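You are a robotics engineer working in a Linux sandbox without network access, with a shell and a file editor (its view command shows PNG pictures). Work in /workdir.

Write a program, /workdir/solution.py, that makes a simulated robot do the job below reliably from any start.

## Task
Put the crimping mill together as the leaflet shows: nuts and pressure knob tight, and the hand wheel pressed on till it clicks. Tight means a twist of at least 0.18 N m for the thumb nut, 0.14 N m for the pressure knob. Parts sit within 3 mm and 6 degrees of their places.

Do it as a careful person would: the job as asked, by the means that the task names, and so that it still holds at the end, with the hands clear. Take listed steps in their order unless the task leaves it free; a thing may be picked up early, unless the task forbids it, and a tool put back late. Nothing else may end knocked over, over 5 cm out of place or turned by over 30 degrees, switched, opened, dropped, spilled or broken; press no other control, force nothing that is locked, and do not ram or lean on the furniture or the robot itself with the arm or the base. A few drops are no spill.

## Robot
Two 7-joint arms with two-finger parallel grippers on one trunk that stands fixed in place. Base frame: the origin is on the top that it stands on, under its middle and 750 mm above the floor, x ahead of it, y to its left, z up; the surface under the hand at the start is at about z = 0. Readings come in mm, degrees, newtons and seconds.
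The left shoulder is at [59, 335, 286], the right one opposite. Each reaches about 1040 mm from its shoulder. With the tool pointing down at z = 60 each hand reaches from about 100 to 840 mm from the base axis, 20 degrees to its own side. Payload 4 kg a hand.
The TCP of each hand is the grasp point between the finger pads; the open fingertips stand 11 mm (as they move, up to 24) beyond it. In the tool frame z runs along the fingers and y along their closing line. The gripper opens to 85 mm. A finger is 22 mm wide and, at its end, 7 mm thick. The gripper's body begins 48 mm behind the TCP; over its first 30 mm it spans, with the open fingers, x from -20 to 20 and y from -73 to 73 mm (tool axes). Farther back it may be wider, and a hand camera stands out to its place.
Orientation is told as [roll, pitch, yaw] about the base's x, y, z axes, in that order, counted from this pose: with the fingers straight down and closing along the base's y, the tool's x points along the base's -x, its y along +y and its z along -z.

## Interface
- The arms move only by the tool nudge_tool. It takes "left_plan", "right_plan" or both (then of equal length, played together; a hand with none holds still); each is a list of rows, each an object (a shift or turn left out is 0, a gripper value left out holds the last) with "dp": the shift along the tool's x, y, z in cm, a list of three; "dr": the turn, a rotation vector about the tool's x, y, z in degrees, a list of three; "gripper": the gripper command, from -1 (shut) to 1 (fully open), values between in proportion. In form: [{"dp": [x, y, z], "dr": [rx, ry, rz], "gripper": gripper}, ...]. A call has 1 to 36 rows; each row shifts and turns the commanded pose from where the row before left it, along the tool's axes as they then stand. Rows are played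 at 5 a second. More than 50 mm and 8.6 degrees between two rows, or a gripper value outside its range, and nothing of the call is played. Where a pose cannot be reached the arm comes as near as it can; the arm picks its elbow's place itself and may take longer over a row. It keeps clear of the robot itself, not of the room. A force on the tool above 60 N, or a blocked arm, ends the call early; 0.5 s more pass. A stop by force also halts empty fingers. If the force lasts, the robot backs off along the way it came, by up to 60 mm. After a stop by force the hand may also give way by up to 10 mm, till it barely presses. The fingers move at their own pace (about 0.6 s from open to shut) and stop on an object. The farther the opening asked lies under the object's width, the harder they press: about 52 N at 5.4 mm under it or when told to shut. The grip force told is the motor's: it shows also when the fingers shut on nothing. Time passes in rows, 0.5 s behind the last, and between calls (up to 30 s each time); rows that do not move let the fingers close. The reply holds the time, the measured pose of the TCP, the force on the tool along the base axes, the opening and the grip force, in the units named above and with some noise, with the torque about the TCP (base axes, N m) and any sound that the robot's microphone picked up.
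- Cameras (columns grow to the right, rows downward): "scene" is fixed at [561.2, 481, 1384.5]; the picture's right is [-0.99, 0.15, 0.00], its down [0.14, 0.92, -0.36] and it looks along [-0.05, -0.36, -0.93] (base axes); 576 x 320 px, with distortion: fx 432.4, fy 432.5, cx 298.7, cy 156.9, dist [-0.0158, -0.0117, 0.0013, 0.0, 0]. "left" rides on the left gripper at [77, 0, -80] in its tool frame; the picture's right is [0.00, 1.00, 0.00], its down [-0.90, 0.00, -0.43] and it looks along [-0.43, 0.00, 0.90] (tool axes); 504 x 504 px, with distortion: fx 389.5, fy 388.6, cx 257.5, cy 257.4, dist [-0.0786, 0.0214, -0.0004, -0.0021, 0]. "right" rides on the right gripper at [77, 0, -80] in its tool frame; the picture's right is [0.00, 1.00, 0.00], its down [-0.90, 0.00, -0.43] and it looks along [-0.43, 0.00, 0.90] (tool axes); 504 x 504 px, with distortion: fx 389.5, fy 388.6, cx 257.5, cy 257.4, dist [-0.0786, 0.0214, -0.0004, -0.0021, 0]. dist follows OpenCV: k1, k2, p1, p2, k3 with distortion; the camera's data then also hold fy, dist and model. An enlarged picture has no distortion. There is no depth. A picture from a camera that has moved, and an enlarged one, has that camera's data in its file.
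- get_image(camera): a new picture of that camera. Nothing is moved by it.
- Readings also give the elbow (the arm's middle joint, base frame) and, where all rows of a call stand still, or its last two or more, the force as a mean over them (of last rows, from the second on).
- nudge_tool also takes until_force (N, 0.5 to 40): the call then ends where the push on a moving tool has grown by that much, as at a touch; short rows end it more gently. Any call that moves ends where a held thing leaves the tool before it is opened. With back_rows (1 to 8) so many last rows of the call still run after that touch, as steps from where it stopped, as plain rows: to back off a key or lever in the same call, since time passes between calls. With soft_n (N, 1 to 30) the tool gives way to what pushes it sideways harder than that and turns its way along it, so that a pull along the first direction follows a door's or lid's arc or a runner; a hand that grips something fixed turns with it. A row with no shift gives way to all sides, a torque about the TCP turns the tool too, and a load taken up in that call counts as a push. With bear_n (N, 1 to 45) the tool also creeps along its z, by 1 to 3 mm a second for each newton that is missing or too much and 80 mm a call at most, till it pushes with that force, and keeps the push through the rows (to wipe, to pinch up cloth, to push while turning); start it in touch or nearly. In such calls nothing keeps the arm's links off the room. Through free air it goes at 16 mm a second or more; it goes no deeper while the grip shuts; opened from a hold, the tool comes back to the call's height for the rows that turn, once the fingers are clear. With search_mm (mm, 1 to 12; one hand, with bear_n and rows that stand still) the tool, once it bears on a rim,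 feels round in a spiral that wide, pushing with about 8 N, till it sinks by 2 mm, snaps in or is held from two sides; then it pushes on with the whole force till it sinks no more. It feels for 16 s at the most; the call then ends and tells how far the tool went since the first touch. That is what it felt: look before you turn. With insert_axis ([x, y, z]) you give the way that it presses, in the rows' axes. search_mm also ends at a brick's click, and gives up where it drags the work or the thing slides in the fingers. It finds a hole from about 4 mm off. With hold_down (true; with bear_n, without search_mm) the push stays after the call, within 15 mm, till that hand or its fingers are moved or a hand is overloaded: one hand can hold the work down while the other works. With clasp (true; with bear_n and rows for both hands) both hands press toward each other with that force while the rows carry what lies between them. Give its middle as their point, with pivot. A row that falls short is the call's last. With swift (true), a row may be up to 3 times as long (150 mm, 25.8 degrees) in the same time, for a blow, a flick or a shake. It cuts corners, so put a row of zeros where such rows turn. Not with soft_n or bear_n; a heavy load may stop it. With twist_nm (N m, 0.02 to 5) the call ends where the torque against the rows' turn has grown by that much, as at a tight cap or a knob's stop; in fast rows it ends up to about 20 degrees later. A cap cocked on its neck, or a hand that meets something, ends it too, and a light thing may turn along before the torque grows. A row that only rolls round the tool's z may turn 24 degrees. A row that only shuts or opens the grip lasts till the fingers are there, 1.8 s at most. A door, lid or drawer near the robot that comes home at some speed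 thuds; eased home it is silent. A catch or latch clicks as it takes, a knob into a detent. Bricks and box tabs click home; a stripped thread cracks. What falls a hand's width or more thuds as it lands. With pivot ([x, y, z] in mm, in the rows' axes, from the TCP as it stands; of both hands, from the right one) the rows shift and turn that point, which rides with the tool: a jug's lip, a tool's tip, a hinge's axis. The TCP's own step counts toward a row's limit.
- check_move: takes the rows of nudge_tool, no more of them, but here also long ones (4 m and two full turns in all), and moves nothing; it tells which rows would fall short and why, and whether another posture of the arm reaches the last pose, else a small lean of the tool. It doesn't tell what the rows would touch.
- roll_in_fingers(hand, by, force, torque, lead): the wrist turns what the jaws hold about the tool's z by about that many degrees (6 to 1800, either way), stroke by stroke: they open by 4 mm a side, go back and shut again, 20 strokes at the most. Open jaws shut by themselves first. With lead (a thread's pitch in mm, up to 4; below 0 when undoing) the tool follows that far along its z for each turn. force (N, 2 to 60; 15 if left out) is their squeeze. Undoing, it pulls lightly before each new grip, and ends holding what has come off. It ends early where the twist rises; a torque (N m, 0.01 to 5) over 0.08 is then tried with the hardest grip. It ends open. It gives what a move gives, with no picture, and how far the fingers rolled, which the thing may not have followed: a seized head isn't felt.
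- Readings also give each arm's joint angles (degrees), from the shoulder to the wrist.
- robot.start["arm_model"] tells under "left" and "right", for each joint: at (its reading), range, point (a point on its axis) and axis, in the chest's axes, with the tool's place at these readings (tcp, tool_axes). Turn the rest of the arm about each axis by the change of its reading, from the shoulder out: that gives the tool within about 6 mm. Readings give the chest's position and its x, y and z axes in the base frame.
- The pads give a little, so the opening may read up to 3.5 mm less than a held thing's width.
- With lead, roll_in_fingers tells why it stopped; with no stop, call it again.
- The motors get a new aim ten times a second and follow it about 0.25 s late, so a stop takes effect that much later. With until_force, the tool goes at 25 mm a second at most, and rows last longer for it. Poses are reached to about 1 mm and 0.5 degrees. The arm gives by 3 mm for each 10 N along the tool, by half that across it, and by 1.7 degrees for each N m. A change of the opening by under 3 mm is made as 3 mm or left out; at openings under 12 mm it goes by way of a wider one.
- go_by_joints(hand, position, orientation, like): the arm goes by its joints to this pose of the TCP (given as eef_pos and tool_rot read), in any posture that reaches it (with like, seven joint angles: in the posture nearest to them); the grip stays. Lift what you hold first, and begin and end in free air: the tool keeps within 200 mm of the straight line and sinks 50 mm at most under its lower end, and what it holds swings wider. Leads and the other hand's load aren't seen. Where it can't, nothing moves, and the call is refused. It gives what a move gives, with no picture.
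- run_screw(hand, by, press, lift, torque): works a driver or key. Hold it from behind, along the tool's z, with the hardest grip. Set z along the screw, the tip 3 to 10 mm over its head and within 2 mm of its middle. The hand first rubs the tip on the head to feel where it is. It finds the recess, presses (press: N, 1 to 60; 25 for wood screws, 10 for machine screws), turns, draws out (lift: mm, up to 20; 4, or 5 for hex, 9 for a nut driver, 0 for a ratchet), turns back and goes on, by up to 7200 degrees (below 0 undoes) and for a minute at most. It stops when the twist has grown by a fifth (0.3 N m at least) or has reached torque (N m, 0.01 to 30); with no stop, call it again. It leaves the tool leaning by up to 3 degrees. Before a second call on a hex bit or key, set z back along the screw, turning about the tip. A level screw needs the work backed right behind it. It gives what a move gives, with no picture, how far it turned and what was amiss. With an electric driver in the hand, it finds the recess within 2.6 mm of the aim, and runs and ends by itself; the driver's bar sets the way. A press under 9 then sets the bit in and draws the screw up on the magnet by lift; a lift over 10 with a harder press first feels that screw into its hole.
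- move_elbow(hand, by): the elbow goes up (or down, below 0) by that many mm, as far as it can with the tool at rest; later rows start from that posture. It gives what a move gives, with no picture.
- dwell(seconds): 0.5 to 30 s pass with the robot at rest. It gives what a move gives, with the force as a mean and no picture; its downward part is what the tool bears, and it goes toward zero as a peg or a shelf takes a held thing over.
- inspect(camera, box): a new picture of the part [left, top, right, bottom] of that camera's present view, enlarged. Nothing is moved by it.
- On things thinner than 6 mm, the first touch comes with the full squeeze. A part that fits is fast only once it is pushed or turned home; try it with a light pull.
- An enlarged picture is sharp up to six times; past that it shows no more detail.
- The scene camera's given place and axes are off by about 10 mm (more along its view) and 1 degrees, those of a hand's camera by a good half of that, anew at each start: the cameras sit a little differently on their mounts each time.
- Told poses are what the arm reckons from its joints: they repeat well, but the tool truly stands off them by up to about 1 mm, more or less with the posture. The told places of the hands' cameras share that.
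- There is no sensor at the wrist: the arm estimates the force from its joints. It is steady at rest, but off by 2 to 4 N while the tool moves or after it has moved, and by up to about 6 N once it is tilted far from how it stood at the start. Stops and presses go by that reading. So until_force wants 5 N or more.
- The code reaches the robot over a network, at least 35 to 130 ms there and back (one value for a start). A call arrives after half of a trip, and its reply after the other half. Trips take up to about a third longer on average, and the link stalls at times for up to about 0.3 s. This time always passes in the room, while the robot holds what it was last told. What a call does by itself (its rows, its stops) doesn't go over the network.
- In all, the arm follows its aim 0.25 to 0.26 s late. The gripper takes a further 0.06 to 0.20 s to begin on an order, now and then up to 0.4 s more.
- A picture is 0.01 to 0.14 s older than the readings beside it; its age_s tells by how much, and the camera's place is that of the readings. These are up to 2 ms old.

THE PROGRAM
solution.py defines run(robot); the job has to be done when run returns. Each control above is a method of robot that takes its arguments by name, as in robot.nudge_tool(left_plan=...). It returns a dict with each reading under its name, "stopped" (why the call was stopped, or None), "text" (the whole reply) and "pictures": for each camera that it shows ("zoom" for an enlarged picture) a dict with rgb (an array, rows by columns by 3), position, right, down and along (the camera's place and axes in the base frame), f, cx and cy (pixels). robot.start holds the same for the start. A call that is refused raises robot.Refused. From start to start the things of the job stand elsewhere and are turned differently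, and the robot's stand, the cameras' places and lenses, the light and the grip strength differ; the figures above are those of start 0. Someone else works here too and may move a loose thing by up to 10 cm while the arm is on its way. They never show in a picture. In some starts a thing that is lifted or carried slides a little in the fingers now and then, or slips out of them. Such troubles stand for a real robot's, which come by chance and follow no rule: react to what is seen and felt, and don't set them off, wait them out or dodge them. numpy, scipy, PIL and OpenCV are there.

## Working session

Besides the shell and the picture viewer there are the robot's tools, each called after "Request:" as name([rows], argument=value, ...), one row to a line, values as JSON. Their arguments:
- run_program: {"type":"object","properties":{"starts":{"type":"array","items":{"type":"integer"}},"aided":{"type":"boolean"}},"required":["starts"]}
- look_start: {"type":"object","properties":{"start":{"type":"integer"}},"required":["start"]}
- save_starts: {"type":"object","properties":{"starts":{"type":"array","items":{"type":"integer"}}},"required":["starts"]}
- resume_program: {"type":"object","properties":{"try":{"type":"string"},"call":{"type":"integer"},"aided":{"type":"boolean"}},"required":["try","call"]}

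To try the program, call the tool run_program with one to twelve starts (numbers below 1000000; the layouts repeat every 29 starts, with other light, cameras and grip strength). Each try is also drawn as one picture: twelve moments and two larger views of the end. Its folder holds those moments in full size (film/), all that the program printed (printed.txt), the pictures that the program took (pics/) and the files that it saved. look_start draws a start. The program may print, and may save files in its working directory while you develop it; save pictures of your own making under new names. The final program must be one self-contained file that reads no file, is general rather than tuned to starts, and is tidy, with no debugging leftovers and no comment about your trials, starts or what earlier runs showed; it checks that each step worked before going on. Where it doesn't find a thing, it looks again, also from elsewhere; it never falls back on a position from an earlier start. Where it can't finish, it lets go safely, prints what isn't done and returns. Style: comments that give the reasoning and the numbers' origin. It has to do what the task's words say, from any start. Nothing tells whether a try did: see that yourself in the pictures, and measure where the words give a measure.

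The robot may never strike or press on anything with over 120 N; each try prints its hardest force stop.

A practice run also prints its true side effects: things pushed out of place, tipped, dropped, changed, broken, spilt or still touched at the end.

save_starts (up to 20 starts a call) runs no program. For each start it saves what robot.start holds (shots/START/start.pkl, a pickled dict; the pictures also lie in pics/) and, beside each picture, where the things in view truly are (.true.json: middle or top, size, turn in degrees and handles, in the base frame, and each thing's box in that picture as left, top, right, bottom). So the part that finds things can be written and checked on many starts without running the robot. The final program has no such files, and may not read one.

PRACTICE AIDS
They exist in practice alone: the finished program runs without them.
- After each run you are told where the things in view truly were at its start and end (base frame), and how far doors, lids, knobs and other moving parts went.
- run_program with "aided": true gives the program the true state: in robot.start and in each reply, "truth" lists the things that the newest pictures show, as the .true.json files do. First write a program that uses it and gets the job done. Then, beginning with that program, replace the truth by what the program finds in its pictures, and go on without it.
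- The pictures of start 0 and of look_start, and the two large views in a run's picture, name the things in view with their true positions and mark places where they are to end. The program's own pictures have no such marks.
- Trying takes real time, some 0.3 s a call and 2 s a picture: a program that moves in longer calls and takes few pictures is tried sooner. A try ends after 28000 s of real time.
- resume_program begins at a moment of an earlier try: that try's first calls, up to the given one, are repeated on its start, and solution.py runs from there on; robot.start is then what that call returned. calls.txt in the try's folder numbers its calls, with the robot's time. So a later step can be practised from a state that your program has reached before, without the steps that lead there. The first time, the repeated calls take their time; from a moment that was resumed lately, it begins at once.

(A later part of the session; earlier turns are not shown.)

```bash
cd /workdir/dev; cat m0_geom.py m1_parts.py
```

```text
import contextlib
import copy
import functools
import itertools

import cv2
import numpy as np
from scipy.optimize import least_squares
from scipy.spatial import ConvexHull
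from scipy.spatial.transform import Rotation

# ---------------------------------------------------------------- poses (4x4, mm, degrees)
EX, EY, EZ = np.eye(3)


def turn(axis, degrees):
    """The pose that turns about an axis through the origin."""
    pose = np.eye(4)
    pose[:3, :3] = cv2.Rodrigues(unit(axis) * np.radians(degrees))[0]
    return pose


def shift(*xyz):
    pose = np.eye(4)
    pose[:3, 3] = np.ravel(xyz)
    return pose


def inverse(pose):
    back = np.eye(4)
    back[:3, :3] = pose[:3, :3].T
    back[:3, 3] = -pose[:3, :3].T @ pose[:3, 3]
    return back


def carry(pose, points):
    return np.asarray(points, float) @ pose[:3, :3].T + pose[:3, 3]


def unit(v):
    v = np.asarray(v, float)
    return v / (np.linalg.norm(v, axis=-1, keepdims=True) + 1e-12)


def small_move(twist):
    """The pose for six numbers: a shift in mm and a rotation vector in degrees."""
    pose = shift(twist[:3])
    pose[:3, :3] = Rotation.from_rotvec(np.radians(twist[3:])).as_matrix()
    return pose


def twist_of(pose):
    return np.r_[pose[:3, 3], Rotation.from_matrix(pose[:3, :3]).as_rotvec(degrees=True)]


def apart(a, b):
    """How far two poses lie apart: (mm, degrees)."""
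    twist = twist_of(inverse(a) @ b)
    return np.linalg.norm(twist[:3]), np.linalg.norm(twist[3:])


def apart_in_turn(pose, poses):
    """The angle between one pose and each of many."""
    trace = (pose[:3, :3] * poses[..., :3, :3]).sum((-1, -2))
    return np.degrees(np.arccos(np.clip((trace - 1) / 2, -1, 1)))


def angle_between(a, b):
    return np.degrees(np.arccos(np.clip(unit(a) @ unit(b), -1, 1)))


def heading(v):
    return np.degrees(np.arctan2(v[1], v[0]))


def wrap(degrees):
    return (degrees + 180) % 360 - 180


def swing(a, b):
    """The least turn that lays direction a on direction b."""
    axis = np.cross(unit(a), unit(b))
    if np.linalg.norm(axis) < 1e-9:
        axis = np.cross(a, EX if abs(unit(a)[0]) < 0.9 else EY)
    return turn(axis, angle_between(a, b))


def upright(side, up, origin=(0, 0, 0)):
    """The pose whose z is up and whose y lies as near to side as it can."""
    z = unit(up)
    x = unit(np.cross(side, z))
    pose = shift(origin)
    pose[:3, :3] = np.c_[x, np.cross(z, x), z]
    return pose


def turned_about(pose, rotation, point):
    return shift(point) @ rotation @ shift(-np.asarray(point)) @ pose


def levelled(pose):
    return upright(pose[:3, 1], EZ, pose[:3, 3])


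def information_about(axes, spread):
    """A spread (mm, degrees) that holds in these axes, given in a part's own, as an information matrix for the part."""
    back = axes[:3, :3].T
    lever = np.cross(np.eye(3), axes[:3, 3]).T * np.pi / 180
    change = np.block([[back, back @ lever], [np.zeros((3, 3)), back]])
    return change.T @ np.diag(1 / np.square(np.array(spread, float))) @ change


# ---------------------------------------------------------------- shapes
class Shape:
    """A thing as the program knows it: edges to match in pictures, and boxes and rods that hide and block."""

    def __init__(self, spacing=2.0, backdrop=False):
        """spacing is that of the edge points; a backdrop is a thing in whose outline others are to be sought."""
        self.spacing, self.backdrop = spacing, backdrop
        self.points, self.tangents, self.sunk = np.zeros((0, 3)), np.zeros((0, 3)), np.zeros(0)
        self.boxes, self.rods, self.outlined = [], [], []

    def add_edge(self, points, tangents, sunk=0.0):
        """sunk is the depth of an edge that lies in a hollow which the boxes leave out."""
        self.points, self.tangents = np.vstack([self.points, points]), np.vstack([self.tangents, tangents])
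        self.sunk = np.r_[self.sunk, np.full(len(points), sunk)]

    def line(self, a, b, sunk=0.0):
        a, b = np.array(a, float), np.array(b, float)
        count = max(1, int(np.linalg.norm(b - a) / self.spacing))
        at = (np.arange(count)[:, None] + 0.5) / count
        self.add_edge(a + (b - a) * at, np.tile(unit(b - a), (count, 1)), sunk)

    def rectangle(self, x0, x1, y0, y1, z, sunk=0.0):
        corners = [(x0, y0, z), (x1, y0, z), (x1, y1, z), (x0, y1, z)]
        for a, b in zip(corners, corners[1:] + corners[:1]):
            self.line(a, b, sunk)

    def slot(self, x, y, z, half_width, half_length, chamfer):
        """A slot along y in a top face: the outer and the inner edge of its chamfer."""
        for wider in (0, chamfer):
            self.rectangle(x - half_width - wider, x + half_width + wider, y - half_length - wider,
                           y + half_length + wider, z - chamfer + wider, chamfer - wider)

    def arc(self, centre, axis, radius, first=0, last=360, least=4):
        """Part of a circle round a coordinate axis (0, 1 or 2); angles count from the next axis."""
        u, v = np.eye(3)[(axis + 1) % 3], np.eye(3)[(axis + 2) % 3]
        count = max(least, int(np.radians(last - first) * radius / self.spacing))
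        at = np.radians(first + (last - first) * (np.arange(count)[:, None] + 0.5) / count)
        self.add_edge(centre + radius * (np.cos(at) * u + np.sin(at) * v), np.cos(at) * v - np.sin(at) * u)

    def box(self, x0, x1, y0, y1, z0, z1, edges=True):
        low, high = np.minimum((x0, y0, z0), (x1, y1, z1)), np.maximum((x0, y0, z0), (x1, y1, z1))
        self.boxes.append((shift((low + high) / 2), (high - low) / 2))
        if edges:
            self.rectangle(x0, x1, y0, y1, z0)
            self.rectangle(x0, x1, y0, y1, z1)
            for x, y in itertools.product((x0, x1), (y0, y1)):
                self.line((x, y, z0), (x, y, z1))

    def rod(self, centre, axis, first, last, radius, rims=(1, 1), outline=True):
        """A cylinder along a coordinate axis, from centre + first to centre + last."""
        along = np.eye(3)[axis]
        entry = (shift(centre + along * (first + last) / 2) @ swing(EZ, along), radius, abs(last - first) / 2)
        self.rods.append(entry)
        if outline:
            self.outlined.append(entry)
        for end, wanted in zip((first, last), rims):
            if wanted:
                self.arc(centre + along * end, axis, radius)

    def edges_from(self, eye):
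        """The edge points that this eye sees and their tangents, with the outlines that the rods have from there."""
        points, tangents = [self.points], [self.tangents]
        for pose, radius, half in self.outlined:
            local = carry(inverse(pose), eye)
            reach = np.hypot(*local[:2])
            if reach > 1.5 * radius:
                count = max(2, int(2 * half / self.spacing))
                z = ((np.arange(count) + 0.5) / count * 2 - 1) * half
                for side in (-1, 1):
                    at = np.arctan2(local[1], local[0]) + side * np.arccos(radius / reach)
                    touch = np.tile((radius * np.cos(at), radius * np.sin(at)), (count, 1))
                    points.append(carry(pose, np.c_[touch, z]))
                    tangents.append(np.tile(pose[:3, 2], (count, 1)))
        points, tangents = np.vstack(points), np.vstack(tangents)
        probes = points.copy()
        probes[:len(self.sunk), 2] += self.sunk
        seen = (self.entry(eye, probes, -0.15) >= 1) & (np.abs((unit(points - eye) * tangents).sum(1)) < 0.97)
        return points[seen], tangents[seen]

    def entry(self, eye, points, margin):
        """Where the ray from the eye (0) through each point (1) enters the shape, grown by the margin; inf for a miss."""
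        first = np.full(len(points), np.inf)
        with np.errstate(divide="ignore", invalid="ignore"):
            for pose, half in self.boxes:
                start, ray = (eye - pose[:3, 3]) @ pose[:3, :3], (points - eye) @ pose[:3, :3]
                t0, t1 = (-half - margin - start) / ray, (half + margin - start) / ray
                enter, leave = np.minimum(t0, t1).max(1), np.maximum(t0, t1).min(1)
                first = np.where((enter < leave) & (leave > 0) & (enter < first), enter, first)
            for pose, radius, half in self.rods:
                start, ray = (eye - pose[:3, 3]) @ pose[:3, :3], (points - eye) @ pose[:3, :3]
                a, b = (ray[:, :2] ** 2).sum(1), ray[:, :2] @ start[:2]
                root = np.sqrt(b * b - a * (start[:2] @ start[:2] - (radius + margin) ** 2))
                t0, t1 = (-half - margin - start[2]) / ray[:, 2], (half + margin - start[2]) / ray[:, 2]
                enter = np.maximum((-b - root) / a, np.minimum(t0, t1))
                leave = np.minimum((-b + root) / a, np.maximum(t0, t1))
                first = np.where((enter < leave) & (leave > 0) & (enter < first), enter, first)
        return first

    def sketch(self, eye):
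        """A thinned-out look from the eye's side: 100 edge points, their tangents, and 60 points on the faces."""
        return self.sketch_from(tuple(np.rint(unit(eye - self.middle) * 8)))

    @functools.cache
    def sketch_from(self, direction):
        eye = self.middle + 20 * self.radius * unit(direction)
        points, tangents = self.edges_from(eye)
        # Edges of a rare direction get more than their share, else any long line would match a long part.
        axes = np.abs(tangents).argmax(1)
        shares = np.cumsum(np.bincount(axes)[axes] ** -0.5)
        some = np.searchsorted(shares, (np.arange(100) + 0.5) / 100 * shares[-1])
        faces = self.skin[self.entry(eye, self.skin, -0.15) >= 1]
        return points[some], tangents[some], faces[np.linspace(0, len(faces) - 1, 60).astype(int)]

    def skin(self):
        """Points all over the surface, 4 mm apart, and wider apart on what is bulky."""
        def spread(half, step):
            return np.linspace(-half, half, int(np.ceil(2 * half / step)) + 1)

        points = []
        for pose, half in self.boxes:
            step = max(4.0, half.max() / 12)
            grid = np.stack(np.meshgrid(*[spread(h, step) for h in half]), -1).reshape(-1, 3)
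            points.append(carry(pose, grid[np.isclose(np.abs(grid), half).any(1)]))
        for pose, radius, half in self.rods:
            step = max(4.0, radius / 4)
            rings = [(radius, z) for z in spread(half, step)]
            rings += [(r, z) for r in np.arange(radius - step, 0, -step) for z in (-half, half)]
            for r, z in rings:
                at = spread(np.pi, step / max(r, 2 * step))
                points.append(carry(pose, np.c_[r * np.cos(at), r * np.sin(at), np.full(len(at), z)]))
        return np.vstack(points)

    def corners(self):
        """For each box and rod, the points that span it."""
        cube, at = np.array(list(itertools.product((-1, 1), repeat=3))), np.radians(np.arange(0, 720, 30))
        drum = np.c_[np.cos(at), np.sin(at), np.repeat((-1, 1), 12)]
        return ([carry(pose, cube * half) for pose, half in self.boxes]
                + [carry(pose, drum * (radius, radius, half)) for pose, radius, half in self.rods])

    def middle(self):
        return (self.skin.min(0) + self.skin.max(0)) / 2

    def radius(self):
        return np.linalg.norm(self.skin - self.middle, axis=1).max()


# ---------------------------------------------------------------- the kit
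# All sizes were measured on the parts with the hand cameras. A part's own axes are those that it has in the
# finished mill: x along the rollers toward the hand wheel, y from the feed table to the delivery table, z up.
ORIGIN = np.zeros(3)
SIDES = (-1, 1)
BASE_TOP, SILL_TOP, TABLE_TOP, POST_TOP, STUD_TOP = 14.0, 22.0, 47.0, 90.0, 110.6
TRAY_HALF, TRAY_FLOOR = (133, 153), 5.0
STUDS = ((60, -20), (-60, 20))
LEAFLET_LEAN, TALLEST = 55.0, 255.0     # the leaflet is the tallest thing; till it is found, the hands stay above that


def frame_shape():
    shape = Shape(2.37)
    shape.box(-75, 75, -80, 80, 2, BASE_TOP)
    for sx, sy in itertools.product(SIDES, SIDES):
        shape.slot(36 * sx, 52 * sy, BASE_TOP, 2.25, 17.3, 1.2)
        # A post, with a chamfer of 1.5 x 2 mm on the three sides that lead a bearing in.
        x0, x1, y0, y1, neck = 54 * sx, 66 * sx, 10.4 * sy, 30 * sy, POST_TOP - 2
        shape.box(x0, x1, y0, y1, BASE_TOP, neck, edges=False)
        shape.box(x0 + 1.5 * sx, x1 - 1.5 * sx, y0 + 1.5 * sy, y1, BASE_TOP, POST_TOP, edges=False)
        shape.rectangle(x0 + 1.5 * sx, x1 - 1.5 * sx, y0 + 1.5 * sy, y1, POST_TOP)
        shape.line((x0, y0, neck), (x1, y0, neck))
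        for x in (x0, x1):
            shape.line((x, y0, SILL_TOP), (x, y0, neck))
            shape.line((x, y1, BASE_TOP), (x, y1, neck))
            shape.line((x, y0, neck), (x, y1, neck))
    for x, y in STUDS:
        shape.box(x - 6, x + 6, -10.4, 10.4, BASE_TOP, SILL_TOP, edges=False)
        for face in (x - 6, x + 6):
            shape.line((face, -10.4, SILL_TOP), (face, 10.4, SILL_TOP))
        shape.rod(np.array([x, y, 0]), 2, POST_TOP, STUD_TOP - 1, 3, rims=(0, 0))
        shape.arc(np.array([x, y, STUD_TOP]), 2, 2.3, least=10)
    return shape


def table_shape(slotted):
    shape = Shape(2.37)
    shape.box(-48, 48, -25, 25, 35, 41)
    for sx in SIDES:
        shape.box(34 * sx, 38 * sx, -17, 17, 0, 35)
        if slotted:
            shape.slot(24 * sx, -3, 41, 1.7, 10.3, 1.0)
    return shape


def guide_shape():
    shape = Shape(1.13)
    shape.box(-4, 4, -19, 19, -3.7, 10)
    shape.box(-1.5, 1.5, -10.1, 10.1, -10, -3.7)
    return shape


def bearing_shape(height, notches):
    """An H seen from above, whose grooves take the posts; notches tells the ends (-1, 1) that take a shaft."""
    shape = Shape(1.13)
    thick, wide, core, groove, notch, top = 9.4, 14.0, 10.0, 6.4, 4.25, height / 2
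    for sy in SIDES:
        shape.box(-thick, thick, sy * notch, sy * core, -top, top, edges=False)
        for sx in SIDES:
            shape.box(sx * groove, sx * thick, sy * core, sy * wide, 1.5 - top, top - 1.5, edges=False)
            shape.box(sx * (groove + 1.2), sx * thick, sy * core, sy * wide, -top, top, edges=False)
            shape.line((sx * thick, sy * wide, -top), (sx * thick, sy * wide, top))
            shape.line((sx * groove, sy * wide, 1 - top), (sx * groove, sy * wide, top - 1))
            for sz in SIDES:
                shape.line((sx * thick, sy * notch * (sz in notches), sz * top), (sx * thick, sy * wide, sz * top))
                shape.line((sx * thick, sy * wide, sz * top), (sx * (groove + 1), sy * wide, sz * top))
                shape.line((sx * groove, sy * core, sz * (top - 1)), (sx * groove, sy * wide, sz * (top - 1)))
        for sz in SIDES:
            shape.line((-groove, sy * core, sz * top), (groove, sy * core, sz * top))
            if sz in notches:
                shape.line((-thick, sy * notch, sz * top), (thick, sy * notch, sz * top))
    shape.box(-thick, thick, -notch, notch, notch * (-1 in notches) - top, top - notch * (1 in notches), edges=False)
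    for sz, sx in itertools.product(notches, SIDES):
        shape.arc(np.array([sx * thick, 0, sz * top]), 0, notch, *((200, 340) if sz > 0 else (20, 160)))
    return shape


def roller_shape(driven):
    shape = Shape(1.87)
    shape.rod(ORIGIN, 0, -48.7, 48.7, 13.95)
    shape.rod(ORIGIN, 0, -50, 50, 12.7, outline=False)
    shape.rod(ORIGIN, 0, -72, -50, 4, rims=(0, 0))
    shape.rod(ORIGIN, 0, -81, -72, 14.3)
    shape.rod(ORIGIN, 0, -84, -81, 4, rims=(1, 0))
    if driven:
        shape.rod(ORIGIN, 0, 50, 73, 4, rims=(0, 0))
        shape.rod(ORIGIN, 0, 73, 80, 7.5)
        shape.rod(ORIGIN, 0, 80, 91, 4, rims=(0, 1))
    else:
        shape.rod(ORIGIN, 0, 50, 69.2, 4, rims=(0, 1))
    return shape


def bar_shape():
    shape = Shape(2.37)
    shape.box(-66.6, 66.6, -9.6, 9.6, -3.9, 3.9)
    for sx in SIDES:
        shape.box(66.6 * sx, 70.6 * sx, -13.8, 13.8, -3.9, 3.9)
    return shape


def yoke_shape():
    shape = Shape(2.37)
    shape.box(-70, 70, -28, 28, -4, 4)
    for (x, y), radius in zip(STUDS + ((0, 0),), (3.75, 3.75, 4.3)):
        for z in (-4, 4):
            shape.arc(np.array([x, y, z]), 2, radius, least=16)
    return shape


def nut_shape():
    shape = Shape(1.13)
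    shape.rod(ORIGIN, 2, 5.8, 14.3, 12.8, rims=(1, 0))
    shape.rod(ORIGIN, 2, 0, 5.8, 7, rims=(1, 0))
    shape.arc(15 * EZ, 2, 12.1)
    for z in (0, 15):
        shape.arc(z * EZ, 2, 3.2)
    return shape


def knob_shape():
    shape = Shape(1.13)
    shape.rod(ORIGIN, 2, 21.9, 33.9, 16.8, rims=(1, 0))
    shape.rod(ORIGIN, 2, 0, 21.9, 4, rims=(1, 0))
    shape.arc(34.9 * EZ, 2, 15.6)
    return shape


def wheel_shape():
    shape = Shape(1.13)
    shape.rod(ORIGIN, 0, -6, 6, 22.8)
    shape.arc(6 * EX, 0, 4.24)
    shape.arc(-6 * EX, 0, 5.3)
    shape.rod(15 * EZ, 0, 6, 22, 4.6, rims=(0, 1))
    return shape


def tray_shape(fixtures):
    """A tray of 266 x 306 mm with its wooden fixtures (x, y, half sizes, top)."""
    shape = Shape(5.0, backdrop=True)
    shape.box(-133, 133, -153, 153, 0, 5, edges=False)
    for side in SIDES:
        shape.box(128 * side, 133 * side, -153, 153, 0, 10, edges=False)
        shape.box(-133, 133, 148 * side, 153 * side, 0, 10, edges=False)
        shape.line((133 * side, -135, 10), (133 * side, 135, 10))
        shape.line((-115, 153 * side, 10), (115, 153 * side, 10))
    for x, y, half_x, half_y, top in fixtures:
        shape.box(x - half_x, x + half_x, y - half_y, y + half_y, 5, top, edges=False)
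        shape.rectangle(x - half_x, x + half_x, y - half_y, y + half_y, top)
    return shape


def leaflet_shape():
    """The board of 418 x 297 mm that leans back, from the middle of its lower edge; with its grid."""
    shape, lean = Shape(6.0), turn(EX, LEAFLET_LEAN)
    shape.boxes.append((lean @ shift(0, 148.5, -3), np.array([209, 148.5, 2.5])))
    for u in (-209, 209, *(80.2 * (np.arange(6) - 2.5))):
        shape.line(carry(lean, (u, 8.4, 0)), carry(lean, (u, 264.9, 0)))
    for v in (0, 297, *(8.4 + 85.5 * np.arange(4))):
        shape.line(carry(lean, (-200, v, 0)), carry(lean, (200, v, 0)))
    return shape


def stand_shape():
    """What of the robot itself stands on the table: the mast in its middle and the feet of the arms."""
    shape = Shape()
    shape.rod(ORIGIN, 2, 0, 330, 55, rims=(0, 0), outline=False)
    for side in SIDES:
        shape.rod(np.array([60, 330 * side, 0]), 2, 0, 330, 50, rims=(0, 0), outline=False)
    return shape


class Faces:
    """Two opposite faces to grip, width apart along the axis across, and the patch of them that the pads should cover.

    enough is the part of the patch (mm^2) that makes a sure grip; fits tells whether the fingers are then out of
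    the way at the part's seat. axes has its origin in the patch's middle and its y across.
    """

    def __init__(self, across, width, centre, half, enough, fits=True):
        self.width, self.enough, self.fits = width, enough, fits
        self.axes = upright(across, EX if across[2] else EZ, centre)
        steps = [np.arange(0.25 - h, h, 0.5) if h else np.zeros(1) for h in half]
        self.patch = centre + np.stack(np.meshgrid(*steps), -1).reshape(-1, 3)

    def turned(self, pose):
        other = copy.copy(self)
        other.axes, other.patch = pose @ self.axes, carry(pose, self.patch)
        return other

    def hold(self, grip):
        """How sure the grip is (0 to 1) with the tool at this pose in the part's axes."""
        x, _, z = carry(inverse(grip), self.patch).T
        return min(1.0, 0.25 * np.count_nonzero((np.abs(x) < 11) & (z < finger_tip(self.width) - 0.5)) / self.enough)


HALF_TURN = [np.eye(4), turn(EZ, 180)]
ANY_WAY_UP = HALF_TURN + [turn(EX, 180), turn(EY, 180)]


def all_round(axis):
    return [turn(axis, degrees) for degrees in range(0, 360, 15)]


class Kind:
    """A kind of part.

    twins are the turns that leave it the same, round the axis (0 or 2) that it is round about, if any.
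    It comes to its seat from the side that way points to, begins to engage entry mm before the seat, and may be
    let go up to drop mm above it, guided as it is there. The last tight mm are pressed, or screwed where there is
    a thread (its pitch in mm, the twist to give in N m). stored are its poses on the trays' wooden fixtures.
    Over the span of x that black gives, it is black instead of its colour.
    """

    def __init__(self, name, shape, colour, twins, faces=(), seats=(), entry=0.0, drop=0.0, round_about=None, way=EZ,
                 stored=(), black=(0, 0), tight=0.0, thread=None):
        self.name, self.shape, self.colour, self.twins, self.way, self.stored = name, shape, colour, twins, way, list(stored)
        self.seats, self.entry, self.drop, self.round_about = seats, entry, drop, round_about
        self.tight, self.thread = tight, thread
        self.faces = list(faces) if round_about is None else [f.turned(t) for f in faces for t in twins[:12]]
        self.middle, self.radius, self.black = shape.middle, shape.radius, black

    def patches(self, eye):
        """Points that this eye (own axes) should see in each colour, drawn in so that none falls on the background."""
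        faces = self.shape.sketch(eye)[2]
        black = (faces[:, 0] > self.black[0]) & (faces[:, 0] < self.black[1])
        groups = [(self.colour, faces[~black])] + [("black", faces[black])] * int(black.sum() > 1)
        return [(colour, 0.8 * points + 0.2 * points.mean(0)) for colour, points in groups]

    def laid(self, rotation, height=0.0):
        """The pose with this rotation that has the middle over the origin and the lowest point at this height."""
        return shift(*-carry(rotation, self.middle)[:2], height - carry(rotation, self.shape.skin)[:, 2].min()) @ rotation

    def rests(self):
        """The ways that the part can lie on a level top, upright first: on each face of its hull that holds it."""
        planes, weight, rests = ConvexHull(self.shape.skin).equations, self.shape.skin.mean(0), []
        for plane in planes[np.argsort(planes[:, 2])]:
            down, height = plane[:3], -plane @ (*weight, 1)
            # Nothing stays on end with its weight more than 40 mm up.
            if height < 40 and (planes @ (*(weight + height * down), 1)).max() < 0.3 and all(
                    angle_between(twin[:3, :3] @ down, -rest[2, :3]) > 14 for rest in rests for twin in self.twins):
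                rests.append(self.laid(swing(down, -EZ)))
        return rests

    def tilt(self, pose):
        """By how many degrees a part at this pose lies off the way up that it has in the mill."""
        return min(angle_between((pose @ twin)[:3, 2], EZ) for twin in self.twins)

    def period(self, rest):
        """By how many degrees a part that lies so has to be turned about the vertical to look the same."""
        if self.round_about == 2 and abs(rest[2, 2]) > 0.99:
            return 1
        return 360 if self.unlike(rest, turn(EZ, 180) @ rest) else 180

    def unlike(self, a, b):
        """Whether two poses differ by more than a fit makes good, or the part's symmetry."""
        if np.linalg.norm(carry(a, self.middle) - carry(b, self.middle)) > max(4.0, 0.15 * self.radius):
            return True
        return apart_in_turn(a, b @ np.array(self.twins)).min() > 14


def table_kind(name, colour, slotted, y):
    return Kind(name, table_shape(slotted), colour, HALF_TURN[:2 - slotted], [Faces(EY, 50, (0, 0, 38), (9, 0, 3), 100)],
                [shift(0, y, TABLE_TOP - 41)], entry=BASE_TOP + 41 - TABLE_TOP, drop=1.0)


def bearing_kind(name, colour, height, notches, bottom, drop):
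    faces = [Faces(EX, 18.8, ORIGIN, (0, 9, height / 2), 190),
             Faces(EY, 28, ORIGIN, (9, 0, height / 2), 190, fits=False),
             Faces(EZ, height, ORIGIN, (9, 9, 0), 190, fits=False)]
    # It has 0.4 mm of play on the posts and is kept to the outer end of that, since the rollers end 0.6 mm from it.
    return Kind(name, bearing_shape(height, notches), colour, ANY_WAY_UP if len(notches) == 2 else HALF_TURN, faces,
                [shift(x, 0, bottom + height / 2) for x in (-60.3, 60.3)], entry=POST_TOP - bottom, drop=drop)


def roller_kind(name, colour, driven, height):
    return Kind(name, roller_shape(driven), colour, all_round(EX), [Faces(EY, 27.5, ORIGIN, (9, 0, 2), 72)],
                [shift(0, 0, height)], entry=POST_TOP + 4 - height, drop=10.0, round_about=0,
                stored=[shift(0, 0, 25)], black=(-81.5, -71.5))


FRAME = Kind("frame", frame_shape(), "crimson", HALF_TURN)
FEED = table_kind("feed table", "pale", True, -52)
DELIVERY = table_kind("delivery table", "teal", False, 52)
GUIDE = Kind("paper guide", guide_shape(), "red", HALF_TURN,
             [Faces(EX, 8, (0, 0, 3.5), (0, 9, 6.5), 190), Faces(EY, 38, (0, 0, 3.5), (4, 0, 6.5), 90)],
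             [shift(x, -55, TABLE_TOP + 3.7) for x in (-24, 24)], entry=6.3, drop=3.0)
LOW = bearing_kind("low bearing", "brass", 12.3, (1,), SILL_TOP, 24.0)
LOWER = roller_kind("lower roller", "steel", True, 34.05)
MIDDLE = bearing_kind("middle bearing", "pale", 27.3, (-1, 1), 34.3, 3.0)
UPPER = roller_kind("upper roller", "blue", False, 61.35)
TOP = bearing_kind("top bearing", "black", 18.0, (-1,), 61.6, 7.0)
BAR = Kind("pressure bar", bar_shape(), "steel", ANY_WAY_UP, [Faces(EY, 19.2, ORIGIN, (9, 0, 4), 130)],
           [shift(0, 0, 83.6)], entry=10.4, drop=2.0, stored=[shift(0, 0, 18)])
YOKE = Kind("yoke", yoke_shape(), "crimson", HALF_TURN, [Faces(EY, 56, ORIGIN, (9, 0, 4), 130)],
            [shift(0, 0, 94)], entry=STUD_TOP - POST_TOP, drop=2.0, stored=[shift(0, 0, 18)])
# Nuts (M6) and knob (M8) get twice the twist that is asked for, since the wrist reads it only to 0.12 N m.
NUT = Kind("thumb nut", nut_shape(), "brass", all_round(EZ), [Faces(EY, 25.6, (0, 0, 10.4), (3, 0, 4.5), 50)],
           [shift(x, y, 98) for x, y in STUDS], entry=STUD_TOP - 98, round_about=2, tight=5.7, thread=(1.0, 0.38))
KNOB = Kind("pressure knob", knob_shape(), "black", all_round(EZ), [Faces(EY, 33.6, (0, 0, 28.4), (3, 0, 6), 66)],
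            [shift(0, 0, 87.6)], entry=10.4, round_about=2, tight=6.2, thread=(1.25, 0.31))
WHEEL = Kind("hand wheel", wheel_shape(), "pale", all_round(EX), [Faces(EY, 45.6, ORIGIN, (6, 0, 3), 72)],
             [shift(85, 0, 34.05)], entry=12.0, round_about=0, way=EX,
             stored=[shift(0, 0, 30) @ crank for crank in all_round(EX)[::2]], black=(9, 23), tight=2.0)
# The leaflet's steps 2 to 13, in its order.
PARTS = (FEED, DELIVERY, GUIDE, LOW, LOWER, MIDDLE, UPPER, TOP, BAR, YOKE, NUT, KNOB, WHEEL)

ROLLER_TRAY = Kind("roller tray", tray_shape([(-101, -71, 12, 50, 13)] + [
    (x, y, 3, 15, 28) for x in (-48, 72) for y in (46, 114)]), "grey", HALF_TURN[:1])
YOKE_TRAY = Kind("yoke tray", tray_shape([(-85, 75, 3, 70, 14), (-5, 75, 3, 70, 14), (85, 25, 15, 15, 19),
                                          (75, 100, 14, 22, 16)]), "grey", HALF_TURN[:1])
BARE_TRAY = Kind("tray", tray_shape([]), "grey", HALF_TURN)
STAND = Kind("robot's stand", stand_shape(), "pale", HALF_TURN[:1])
LEAFLET = Kind("leaflet", leaflet_shape(), "pale", HALF_TURN[:1])


class Thing:
    """One thing in the room; seat is its pose in the frame's axes once it has been fitted there."""

    def __init__(self, kind, pose):
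        self.kind, self.pose, self.seat = kind, pose, None
        self.set_down = False       # whether a hand has laid it where it is

    @property
    def middle(self):
        return carry(self.pose, self.kind.middle)


def finger_tip(opening):
    """How far the tips stand beyond the TCP: 11 mm when open and 24 mm when shut, on links of 57.5 mm."""
    return 11.5 + np.sqrt(57.5 ** 2 - (37 - (85 - opening) / 2) ** 2) - 44


@functools.cache
def hand_shape(opening, whole=True):
    """The gripper at this opening (whole mm) in the tool's axes; whole adds what its camera can't see."""
    shape, inner, tip = Shape(), opening / 2, finger_tip(opening)
    for side in SIDES:
        shape.box(-11, 11, side * inner, side * (inner + 7), tip - 37.5, tip, edges=False)
        shape.box(-7.5, 7.5, side * inner, side * (inner + 13.5), tip - 38, tip - 7, edges=False)
        shape.box(-14, 14, side * (inner + 2), side * (inner + 35), tip - 65, tip - 37, edges=False)
        shape.box(-19.5, 19.5, side * min(inner + 2, 13), side * (inner + 13), -60, tip - 39, edges=False)
    shape.box(-20, 20, -73, 73, -95, -48, edges=False)
    if whole:
        shape.box(64, 100, -16, 16, -115, -74, edges=False)
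        shape.box(-57, -32, -25, 25, -123, -79, edges=False)
        shape.rod(ORIGIN, 2, -170, -90, 45, rims=(0, 0), outline=False)
        shape.rod(ORIGIN, 2, -360, -170, 68, rims=(0, 0), outline=False)
    return shape
```

```bash
cd /workdir/dev; cat m2_fit.py m3_arm.py
```

```text
# ---------------------------------------------------------------- matching shapes to pictures
class View:
    """An undistorted picture, the pose of its camera (x right, y down, z along) and what blocks its sight."""

    def __init__(self, rgb, focal, centre, camera, blockers=()):
        self.rgb, self.focal, self.centre = rgb, focal, np.array(centre, float)
        self.camera, self.blockers = camera, list(blockers)
        self.size = np.array(rgb.shape[1::-1])
        # The root lifts the edges within black parts to the strength of those within pale ones.
        self.levels = [cv2.GaussianBlur(16 * np.sqrt(rgb.astype(np.float32) + 10), (0, 0), 0.9)]

    def white(self):
        """The colour of the table: that of the brighter ones among the pixels that have little colour."""
        pixels = self.rgb[::4, ::4].reshape(-1, 3).astype(np.float32)
        order = np.argsort(pixels.min(1) - 0.5 * np.ptp(pixels, axis=1))
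        return np.median(pixels[order[-len(order) // 5:]], axis=0) + 1

    def level(self, n):
        while len(self.levels) <= n:
            self.levels.append(cv2.GaussianBlur(self.levels[-1], (0, 0), 0.8 * 2 ** (len(self.levels) - 1) * 1.7))
        return self.levels[n]

    def project(self, points):
        local = carry(inverse(self.camera), points)
        return self.focal * local[..., :2] / np.maximum(local[..., 2:], 1.0) + self.centre

    def ray(self, pixels):
        pixels = np.asarray(pixels, float)
        local = np.concatenate([(pixels - self.centre) / self.focal, np.ones(pixels.shape[:-1] + (1,))], -1)
        return local @ self.camera[:3, :3].T

    def on_plane(self, pixels, height):
        ray, eye = self.ray(pixels), self.camera[:3, 3]
        return eye + ray * (height - eye[2]) / np.minimum(ray[..., 2:], -1e-3)

    def scale_at(self, point):
        """Pixels for each mm at this point."""
        return self.focal / max(carry(inverse(self.camera), point)[2], 1.0)

    def shows(self, points, others=(), border=4):
        pixels = self.project(points)
        seen = ((pixels > border) & (pixels < self.size - border)).all(1)
        for shape, pose in [*self.blockers, *others]:
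            back = inverse(pose)
            seen[seen] = shape.entry(carry(back, self.camera[:3, 3]), carry(back, points[seen]), 0.4) >= 1
        return seen

    def uncovered(self, others):
        """A mask that is 0 where the hand or one of the others shows."""
        mask = np.ones(self.rgb.shape[:2], np.uint8)
        for shape, pose in [*self.blockers, *others]:
            for corners in shape.corners * (not shape.backdrop):
                cv2.fillConvexPoly(mask, cv2.convexHull(np.rint(self.project(carry(pose, corners))).astype(np.int32)), 0)
        return mask

    def edges_of(self, shape, pose, others=()):
        """The shape's edge points that this view shows (own axes) and the edges' normals in the picture."""
        points, tangents = shape.edges_from(carry(inverse(pose), self.camera[:3, 3]))
        seen = self.shows(carry(pose, points), others)
        points, tangents = points[seen], tangents[seen]
        along = unit(self.project(carry(pose, points + 0.1 * tangents)) - self.project(carry(pose, points)))
        return points, np.c_[-along[:, 1], along[:, 0]]

    def steps_across(self, pixels, normals, reach):
        """The four strongest steps in colour within reach px across each edge point: (offsets, strengths)."""
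        level = int(np.clip(np.log2(reach / 6), 0, 3))
        stride, count = 2.0 ** level, int(np.ceil(reach / 2 ** level)) + 2
        offsets = np.arange(-count, count + 1) * stride
        line = pixels[:, None] + offsets[None, :, None] * normals[:, None]
        along = np.c_[normals[:, 1], -normals[:, 0]][:, None] * stride
        profile = sum(cv2.remap(self.level(level), (line + k * along).astype(np.float32), None, cv2.INTER_LINEAR,
                                borderMode=cv2.BORDER_REPLICATE) for k in (-1.5, 0, 1.5)) / 3
        slope = np.linalg.norm(profile[:, 2:] - profile[:, :-2], axis=2) / 2
        before, here, after = slope[:, :-2], slope[:, 1:-1], slope[:, 2:]
        strength = np.where((here >= before) & (here > after), here, 0)
        place = offsets[2:-2] + stride * np.clip((after - before) / (2 * (2 * here - before - after) + 1e-6), -1, 1)
        best = np.argsort(-strength, axis=1)[:, :4]
        return np.take_along_axis(place, best, 1), np.take_along_axis(strength, best, 1)


FAINT, PLAIN = 1.2, 6.0     # slopes of the lifted picture: what grain gives, and what a plain edge gives at least


class Fit:
    """A pose that was matched; support is the share of the edges in view that lie on a step in colour.

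    In it, edges count less than by their number where many run the same way.
    """

    def __init__(self, pose, support=0.0, count=0, information=None):
        self.pose, self.support, self.count, self.information = pose, support, count, information


def fit_edges(shape, pose, views, reach, spread, others=(), expected=None):
    """Moves the shape till its edges lie on the pictures' edges, from within reach mm.

    spread is how far the pose may well lie from the expected one: mm and degrees, in that pose's axes,
    or a 6 x 6 information matrix. A seventh unknown lets the shape swell or shrink by some 0.2 mm, as rounded
    edges and glare make it seem to; else that would pass for a change of its distance.
    """
    expected = pose if expected is None else expected
    prior = np.eye(7) / 0.2 ** 2
    prior[:6, :6] = spread if np.ndim(spread) == 2 else np.diag(1 / np.square(np.array(spread, float)))
    scales = [view.scale_at(pose[:3, 3]) for view in views]
    reaches = [reach]
    while reaches[-1] * max(scales) > 3:
        reaches.append(reaches[-1] / 2)
    swell = 0.0
    for reach in reaches + reaches[-1:]:
        found = []
        for view, scale in zip(views, scales):
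            points, normals = view.edges_of(shape, pose, others)
            if len(points):
                outward = (points - shape.middle) / shape.radius
                pixels, window = view.project(carry(pose, points + swell * outward)), max(reach * scale, 2.5)
                found.append((view, points, outward, normals, pixels, window, *view.steps_across(pixels, normals, window)))
        if not found:
            return Fit(pose)
        for _ in range(3):
            information, pull, agreeing, shares = np.zeros((7, 7)), np.zeros(7), [], []
            for view, points, outward, normals, pixels, window, places, strengths in found:
                to_camera = inverse(view.camera) @ pose
                local = carry(to_camera, points + swell * outward)
                now = view.focal * local[:, :2] / local[:, 2:] + view.centre
                misses = places - ((now - pixels) * normals).sum(1)[:, None]
                # Steps beyond the plain strength count a little more, so that an outline wins over its shadow.
                sure = np.clip((strengths - FAINT) / (PLAIN - FAINT), 0, 1)
                liking = sure * np.maximum(strengths / PLAIN, 1) ** 0.3 * np.exp(-2 * (misses / window) ** 2)
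                pick = np.arange(len(points)), liking.argmax(1)
                miss = misses[pick]
                weight = sure[pick] / (1 + (miss / (0.3 * window)) ** 2) ** 2
                # Neighbouring points share their errors, so each counts as if it were 0.5 windows off.
                weight /= (0.5 * window) ** 2
                push = np.c_[normals, -(normals * local[:, :2]).sum(1) / local[:, 2]] * view.focal / local[:, 2:]
                push = push @ to_camera[:3, :3]
                slopes = np.c_[push, np.cross(points, push) * np.pi / 180, (push * outward).sum(1)]
                information += slopes.T @ (slopes * weight[:, None])
                pull += slopes.T @ (weight * miss)
                allowed = max(1.2, 0.2 * view.focal / local[:, 2].mean())
                agreeing.append((np.sqrt(sure) * (np.abs(misses) < allowed)).max(1))
                ways = np.rint(np.arctan2(*normals.T) * 6 / np.pi).astype(int) % 6
                shares.append(np.maximum(np.bincount(ways)[ways], 12) ** -0.5)
            step = np.linalg.solve(information + prior, pull - prior @ np.r_[twist_of(inverse(expected) @ pose), swell])
            pose, swell = pose @ small_move(step[:6]), swell + step[6]
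    agreeing = np.concatenate(agreeing)
    return Fit(pose, np.average(agreeing, weights=np.concatenate(shares)), len(agreeing), information[:6, :6])


def settle(shape, pose, views, reach, spread, others=(), expected=None, enough=0.8):
    """fit_edges, begun again from beside its result while that helps, since edges side by side pass for one another."""
    expected = pose if expected is None else expected
    best = fit_edges(shape, pose, views, reach, spread, others, expected)
    while best.support < enough:
        tries = [fit_edges(shape, best.pose @ shift(0.75 * reach * side * axis), views, reach, spread, others, expected)
                 for axis in np.eye(3) for side in SIDES]
        better = max(tries, key=lambda fit: fit.support)
        if better.support < best.support + 0.02:
            break
        best = better
    return best


# ---------------------------------------------------------------- the arms
UPPER_ARM, FOREARM, WRIST = 421.0, 314.4, 309.5     # from the arm model; WRIST is from the wrist's middle to the TCP
FINGERS_DOWN = turn(EY, 180)
NOMINAL_MOUNT = shift(77, 0, -79.7) @ turn(EZ, 90) @ turn(EX, -25.49)
REST_JOINTS = [-36, 20, 0, 85, 0, 75, 0]    # the same for both arms, which are mirrored
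ROW_TURN = 7.8      # degrees; a row may turn 8.6, and the first one also makes up for the arm's lag


class Trouble(Exception):
    """A step did not work; the text tells what was seen or felt."""


class Link:
    """The robot and its latest readings."""

    def __init__(self, robot):
        self.robot, self.readings, self.sounds = robot, dict(robot.start), []

    def call(self, control, **arguments):
        try:
            reply = getattr(self.robot, control)(**arguments)
        except self.robot.Refused as refusal:
            raise Trouble(f"{control} was refused: {refusal}") from refusal
        self.readings.update(reply)
        self.sounds += [reply["heard"]] if reply.get("heard") else []
        return reply


@functools.cache
def pointing_down(*tilts):
    """Turns of the tool: straight down or tilted so much to eight sides, and each of these at all headings."""
    leans = [np.eye(4)] + [turn(turn(EZ, way)[:3, 0], tilt) for tilt in tilts for way in range(0, 360, 45)]
    return np.array([lean @ turn(EZ, yaw) @ FINGERS_DOWN for lean in leans for yaw in range(0, 360, 20)])


def wrist_of(poses):
    return poses[..., :3, 3] - WRIST * poses[..., :3, 2]


def dot(a, b):
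    return (a * b).sum(-1)


def tilt_of(poses):
    return np.degrees(np.arccos(np.clip(-poses[..., 2, 2], -1, 1)))


def wrist_roll(poses, forearms):
    """The angle of the last joint: that of the tool's -y from the wrist's bending axis."""
    z, back = poses[..., :3, 2], -poses[..., :3, 1]
    hinge = unit(np.cross(forearms, z))
    return np.degrees(np.arctan2(dot(np.cross(hinge, back), z), dot(hinge, back)))


def beyond(value, easy, most):
    """A cost that is 0 as far as easy, 2 at most, and endless past it."""
    share = (value - easy) / (most - easy)
    return np.where(share > 1, np.inf, 2 * np.maximum(share, 0) ** 2)


class Hand:
    """One arm with its gripper and its camera."""

    def __init__(self, link, side):
        self.link, self.side, self.outward = link, side, 1 if side == "left" else -1
        points = link.readings["arm_model"][side]["point"]
        self.shoulder = np.add(link.readings["chest position"], (*points[0][:2], points[1][2]))
        self.lens = link.readings["pictures"][side]
        self.mount = np.eye(4)      # by which the camera sits off its told pose
        self.offset = np.zeros(3)   # from the told TCP to the one that follows from the camera's steadier pose
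        self.aim = self.pose        # the commanded pose, from which the rows count
        self.load, self.faces = None, None      # the thing in the fingers, and by which faces they hold it
        self.taken = self.load_pose = None      # its pose in the tool's axes: as it was taken, and as last seen
        # At rest the hand stands 36 degrees to its own side, clear of all that the other one does.
        self.rest = shift(self.shoulder + (360, 265 * self.outward, 80)) @ turn(EZ, 180 + 36 * self.outward) @ FINGERS_DOWN

    def reading(self, name):
        return np.array(self.link.readings[f"{self.side}_{name}"], float)

    @property
    def pose(self):
        pose = shift(self.reading("eef_pos") + self.offset)
        pose[:3, :3] = Rotation.from_euler("xyz", self.reading("tool_rot"), degrees=True).as_matrix()
        return pose @ FINGERS_DOWN

    @property
    def opening(self):
        return float(self.reading("width"))

    def outline(self):
        """Points all over the hand and what it holds, in the tool's axes."""
        points = hand_shape(round(self.opening)).skin
        return np.vstack([points, carry(self.load_pose, self.load.kind.shape.skin)]) if self.load else points

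    # -------- reach
    def forearms(self, wrists):
        """The forearm's direction for each place of the wrist, with the elbow on top."""
        line = wrists - self.shoulder
        length = np.clip(np.linalg.norm(line, axis=-1, keepdims=True), 200, UPPER_ARM + FOREARM - 1)
        ahead = unit(line)
        along = (UPPER_ARM ** 2 - FOREARM ** 2 + length ** 2) / (2 * length)
        return unit((length - along) * ahead - np.sqrt(UPPER_ARM ** 2 - along ** 2) * unit(EZ - ahead[..., 2:] * ahead))

    def strain(self, poses):
        """What it costs to hold each pose; endless where a joint is at its end or the other arm is too near."""
        wrists = wrist_of(poses)
        forearms, z = self.forearms(wrists), poses[..., :3, 2]
        length = np.linalg.norm(wrists - self.shoulder, axis=-1)
        bend = np.degrees(np.arccos(np.clip(dot(forearms, z), -1, 1)))
        elbow_axis = unit(np.cross(EZ, wrists - self.shoulder))
        twist = np.degrees(np.arccos(np.clip(dot(unit(np.cross(forearms, z)), elbow_axis), -1, 1)))
        across = -np.minimum(self.outward * wrists[..., 1], self.outward * poses[..., 1, 3])
        # The elbow's range leaves 245 to 735 mm; the wrist bends by 117 degrees and rolls by 175. A straight wrist
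        # is kept away from, since the joints before and behind it then spin.
        return (beyond(length, 670, 728) + beyond(-length, -320, -262) + beyond(bend, 95, 112) + beyond(-bend, -30, -12)
                + beyond(twist, 70, 115) + beyond(np.abs(wrist_roll(poses, forearms)), 125, 166)
                + beyond(across, 150, 340))

    def can_screw(self, poses):
        """Whether the tool points straight down, with room left in the wrist for a thread's first half turn."""
        return (tilt_of(poses) < 2) & (wrist_roll(poses, self.forearms(wrist_of(poses))) < -10)

    def links(self, pose):
        """Points along the forearm and the wrist, with the tool at this pose."""
        wrist = wrist_of(pose)
        return np.vstack([np.linspace(wrist - FOREARM * self.forearms(wrist), wrist, 8),
                          np.linspace(wrist, wrist + 140 * pose[:3, 2], 4)])

    def way_to(self, goal, relief):
        """Poses from here to the goal, over all that stands between; the wrist rolls the way that its stop leaves open."""
        start = self.aim
        share = np.linspace(0, 1, 81)[:, None]
        wrists = wrist_of(start) + share * (wrist_of(goal) - wrist_of(start))
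        line = wrists - self.shoulder
        least = min(290, *np.linalg.norm(line[[0, -1]], axis=1))
        flat = np.maximum(np.linalg.norm(line[:, :2], axis=1), np.sqrt(np.maximum(least ** 2 - line[:, 2] ** 2, 0)))
        wrists[:, :2] = self.shoulder[:2] + unit(line[:, :2]) * flat[:, None]
        z = unit(start[:3, 2] + share * (goal[:3, 2] - start[:3, 2]))
        forearms = self.forearms(wrists)
        true_roll = wrist_roll(start, unit(wrist_of(start) - self.reading("elbow")))
        first = true_roll + wrap(wrist_roll(start, forearms[0]) - true_roll)
        rolls = first + share[:, 0] * (wrist_roll(goal, forearms[-1]) - first)
        poses = np.array([upright(np.cross(axis, forearm), axis, wrist + WRIST * axis) @ turn(EZ, roll)
                          for wrist, axis, forearm, roll in zip(wrists, z, forearms, rolls)])
        outline = self.outline()
        heights = poses[:, 2, 3] + [max(0, relief.lift(carry(pose, outline), 12) + 12) for pose in poses]
        for _ in range(400):    # pulls the way tight over what it has to clear
            heights[1:-1] = np.maximum(heights[1:-1], (heights[:-2] + heights[2:]) / 2)
        poses[:, 2, 3] = heights
        kept = [poses[0]]
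        for pose, following in zip(poses[1:], poses[2:]):
            distance, angle = apart(kept[-1], following)
            if distance > 35 or angle > ROW_TURN:
                kept.append(pose)
        way = [start]
        for pose in (*kept, poses[-1], goal):
            if max(apart(way[-1], pose)) > 0.01:
                way += steps_between(way[-1], pose, 36)
        return way[1:]

    # -------- motion
    def nudge(self, rows, **options):
        return self.link.call("nudge_tool", **{f"{self.side}_plan": rows}, **options)

    def follow(self, poses, **options):
        """Goes through the poses; returns why the robot stopped, or None."""
        for first in range(0, len(poses), 35):
            part = poses[first:first + 35]
            twists = [twist_of(inverse(a) @ b) for a, b in zip([self.aim, *part], part)]
            reply = self.nudge([{"dp": (t[:3] / 10).tolist(), "dr": t[3:].tolist()} for t in twists] + [{}], **options)
            # The joints stick anywhere within half a mm of their aim, so only what lasts of a miss is made up for.
            distance, angle = apart(part[-1], self.pose)
            trusted = distance < 1.5 and angle < 1 and not reply["stopped"]
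            self.aim = part[-1] @ small_move(twist_of(inverse(part[-1]) @ self.pose) / 4) if trusted else self.pose
            if reply["stopped"]:
                return reply["stopped"]
        return None

    def glide(self, goal, stride=20.0, **options):
        """Goes straight to the goal in rows of stride mm at most; returns why the robot stopped, or None."""
        return self.follow(steps_between(self.aim, goal, stride), **options)

    def travel(self, goal, relief):
        """Goes to the goal through free air."""
        for _ in range(3):
            stopped = self.follow(self.way_to(goal, relief))
            if stopped:
                raise Trouble(f"the {self.side} hand was stopped on its way: {stopped}")
            distance, angle = apart(self.pose, goal)
            if distance < 3 and angle < 1.5:
                return
            self.raise_elbow()
        raise Trouble(f"the {self.side} hand stays {distance:.0f} mm and {angle:.0f} degrees short of its goal")

    def go_home(self, relief):
        """Goes to rest, and there into the posture that strain() reckons with: the shoulder faces the hand."""
        stopped = self.follow(self.way_to(self.rest, relief))
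        if stopped:
            raise Trouble(f"the {self.side} hand was stopped on its way to rest: {stopped}")
        if apart(self.pose, self.rest)[0] > 10 or np.abs(self.reading("joint angles") - REST_JOINTS).max() > 60:
            self.link.call("go_by_joints", hand=self.side, position=self.rest[:3, 3].tolist(),
                           orientation=[0, 0, heading(-self.rest[:3, 0])], like=REST_JOINTS)
        self.raise_elbow()

    def push(self, step):
        """Moves the aim by a step (base axes) even though the tool can't follow, and reads the force at rest."""
        return self.nudge([{"dp": (step @ self.aim[:3, :3] / 10).tolist()}, {}, {}])

    def ease(self, way):
        """Takes back what the arm has been strained by, till less than 3 N push the tool this way."""
        for _ in range(8):
            force = self.reading("wrist_force") @ way
            if force < 3:
                break
            self.push(0.6 * force * way)    # arm and pads together give by 0.6 to 1 mm for each N
        self.aim = self.pose

    def raise_elbow(self):
        self.link.call("move_elbow", hand=self.side, by=300)
        self.aim = self.pose

    def open_to(self, opening):
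        self.nudge([{"gripper": float(np.clip(opening / 42.5 - 1, -1, 1))}])

    # -------- sight
    def look(self, point=None, field=None):
        """A picture of all that the camera sees, or enlarged on a field (mm) round a point."""
        size = np.array(self.lens["rgb"].shape[1::-1])
        middle, half = size / 2, size / 2
        if point is not None:
            local = carry(inverse(self.pose @ NOMINAL_MOUNT @ self.mount), point)
            slope = local[:2] / max(local[2], 1)
            bent = 1 + self.lens["dist"][0] * min(slope @ slope, 1)
            half = np.clip(self.lens["f"] * field / 2 / max(local[2], 1), size / 12, size / 2)
            middle = np.clip((self.lens["cx"], self.lens["cy"]) + self.lens["f"] * slope * bent, half, size - half)
        return self.picture(np.r_[middle - half, middle + half])

    def panorama(self):
        """All that the camera sees at twice the sharpness, joined from four enlarged quarters."""
        size = np.array(self.lens["rgb"].shape[1::-1])
        tiles = [self.picture(np.r_[corner, corner + 0.54 * size]) for corner in 0.46 * size * np.array(list(np.ndindex(2, 2)))]
        focal, whole = 2 * self.lens["f"], tuple(2 * size + 40)
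        centre, total, weights = np.array(whole) / 2, 0.0, 1e-6
        for tile in tiles:
            scale = focal / tile.focal
            move = np.c_[scale * np.eye(2), centre - scale * tile.centre]
            fade = np.outer(*(np.minimum(np.arange(n), np.arange(n)[::-1]) for n in tile.size[::-1])).astype(np.float32)
            weight = cv2.warpAffine(fade, move, whole)[..., None] + 1e-3 * cv2.warpAffine(
                np.ones_like(fade), move, whole, borderValue=1e-2)[..., None]
            total += weight * cv2.warpAffine(tile.rgb, move, whole, borderMode=cv2.BORDER_REPLICATE)
            weights += weight
        view = View(np.rint(total / weights).astype(np.uint8), focal, centre, tiles[0].camera, tiles[0].blockers)
        view.told = tiles[0].told
        return view

    def picture(self, box):
        picture = self.link.call("inspect", camera=self.side, box=[int(round(v)) for v in box])["pictures"]["zoom"]
        told = upright(picture["down"], picture["along"], picture["position"])
        tool = told @ inverse(NOMINAL_MOUNT)
        change = tool[:3, 3] - self.pose[:3, 3]
        self.offset, self.aim = self.offset + change, shift(change) @ self.aim
        view = View(picture["rgb"], picture["f"], (picture["cx"], picture["cy"]), told @ self.mount,
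                    [(hand_shape(round(self.opening), False), tool)])
        view.told, view.tool = told, tool
        return view


def steps_between(start, goal, stride):
    twist = twist_of(inverse(start) @ goal)
    count = int(np.ceil(max(np.linalg.norm(twist[:3]) / stride, np.linalg.norm(twist[3:]) / ROW_TURN, 1e-6)))
    return [start @ small_move(twist * (n + 1) / count) for n in range(count)]
```

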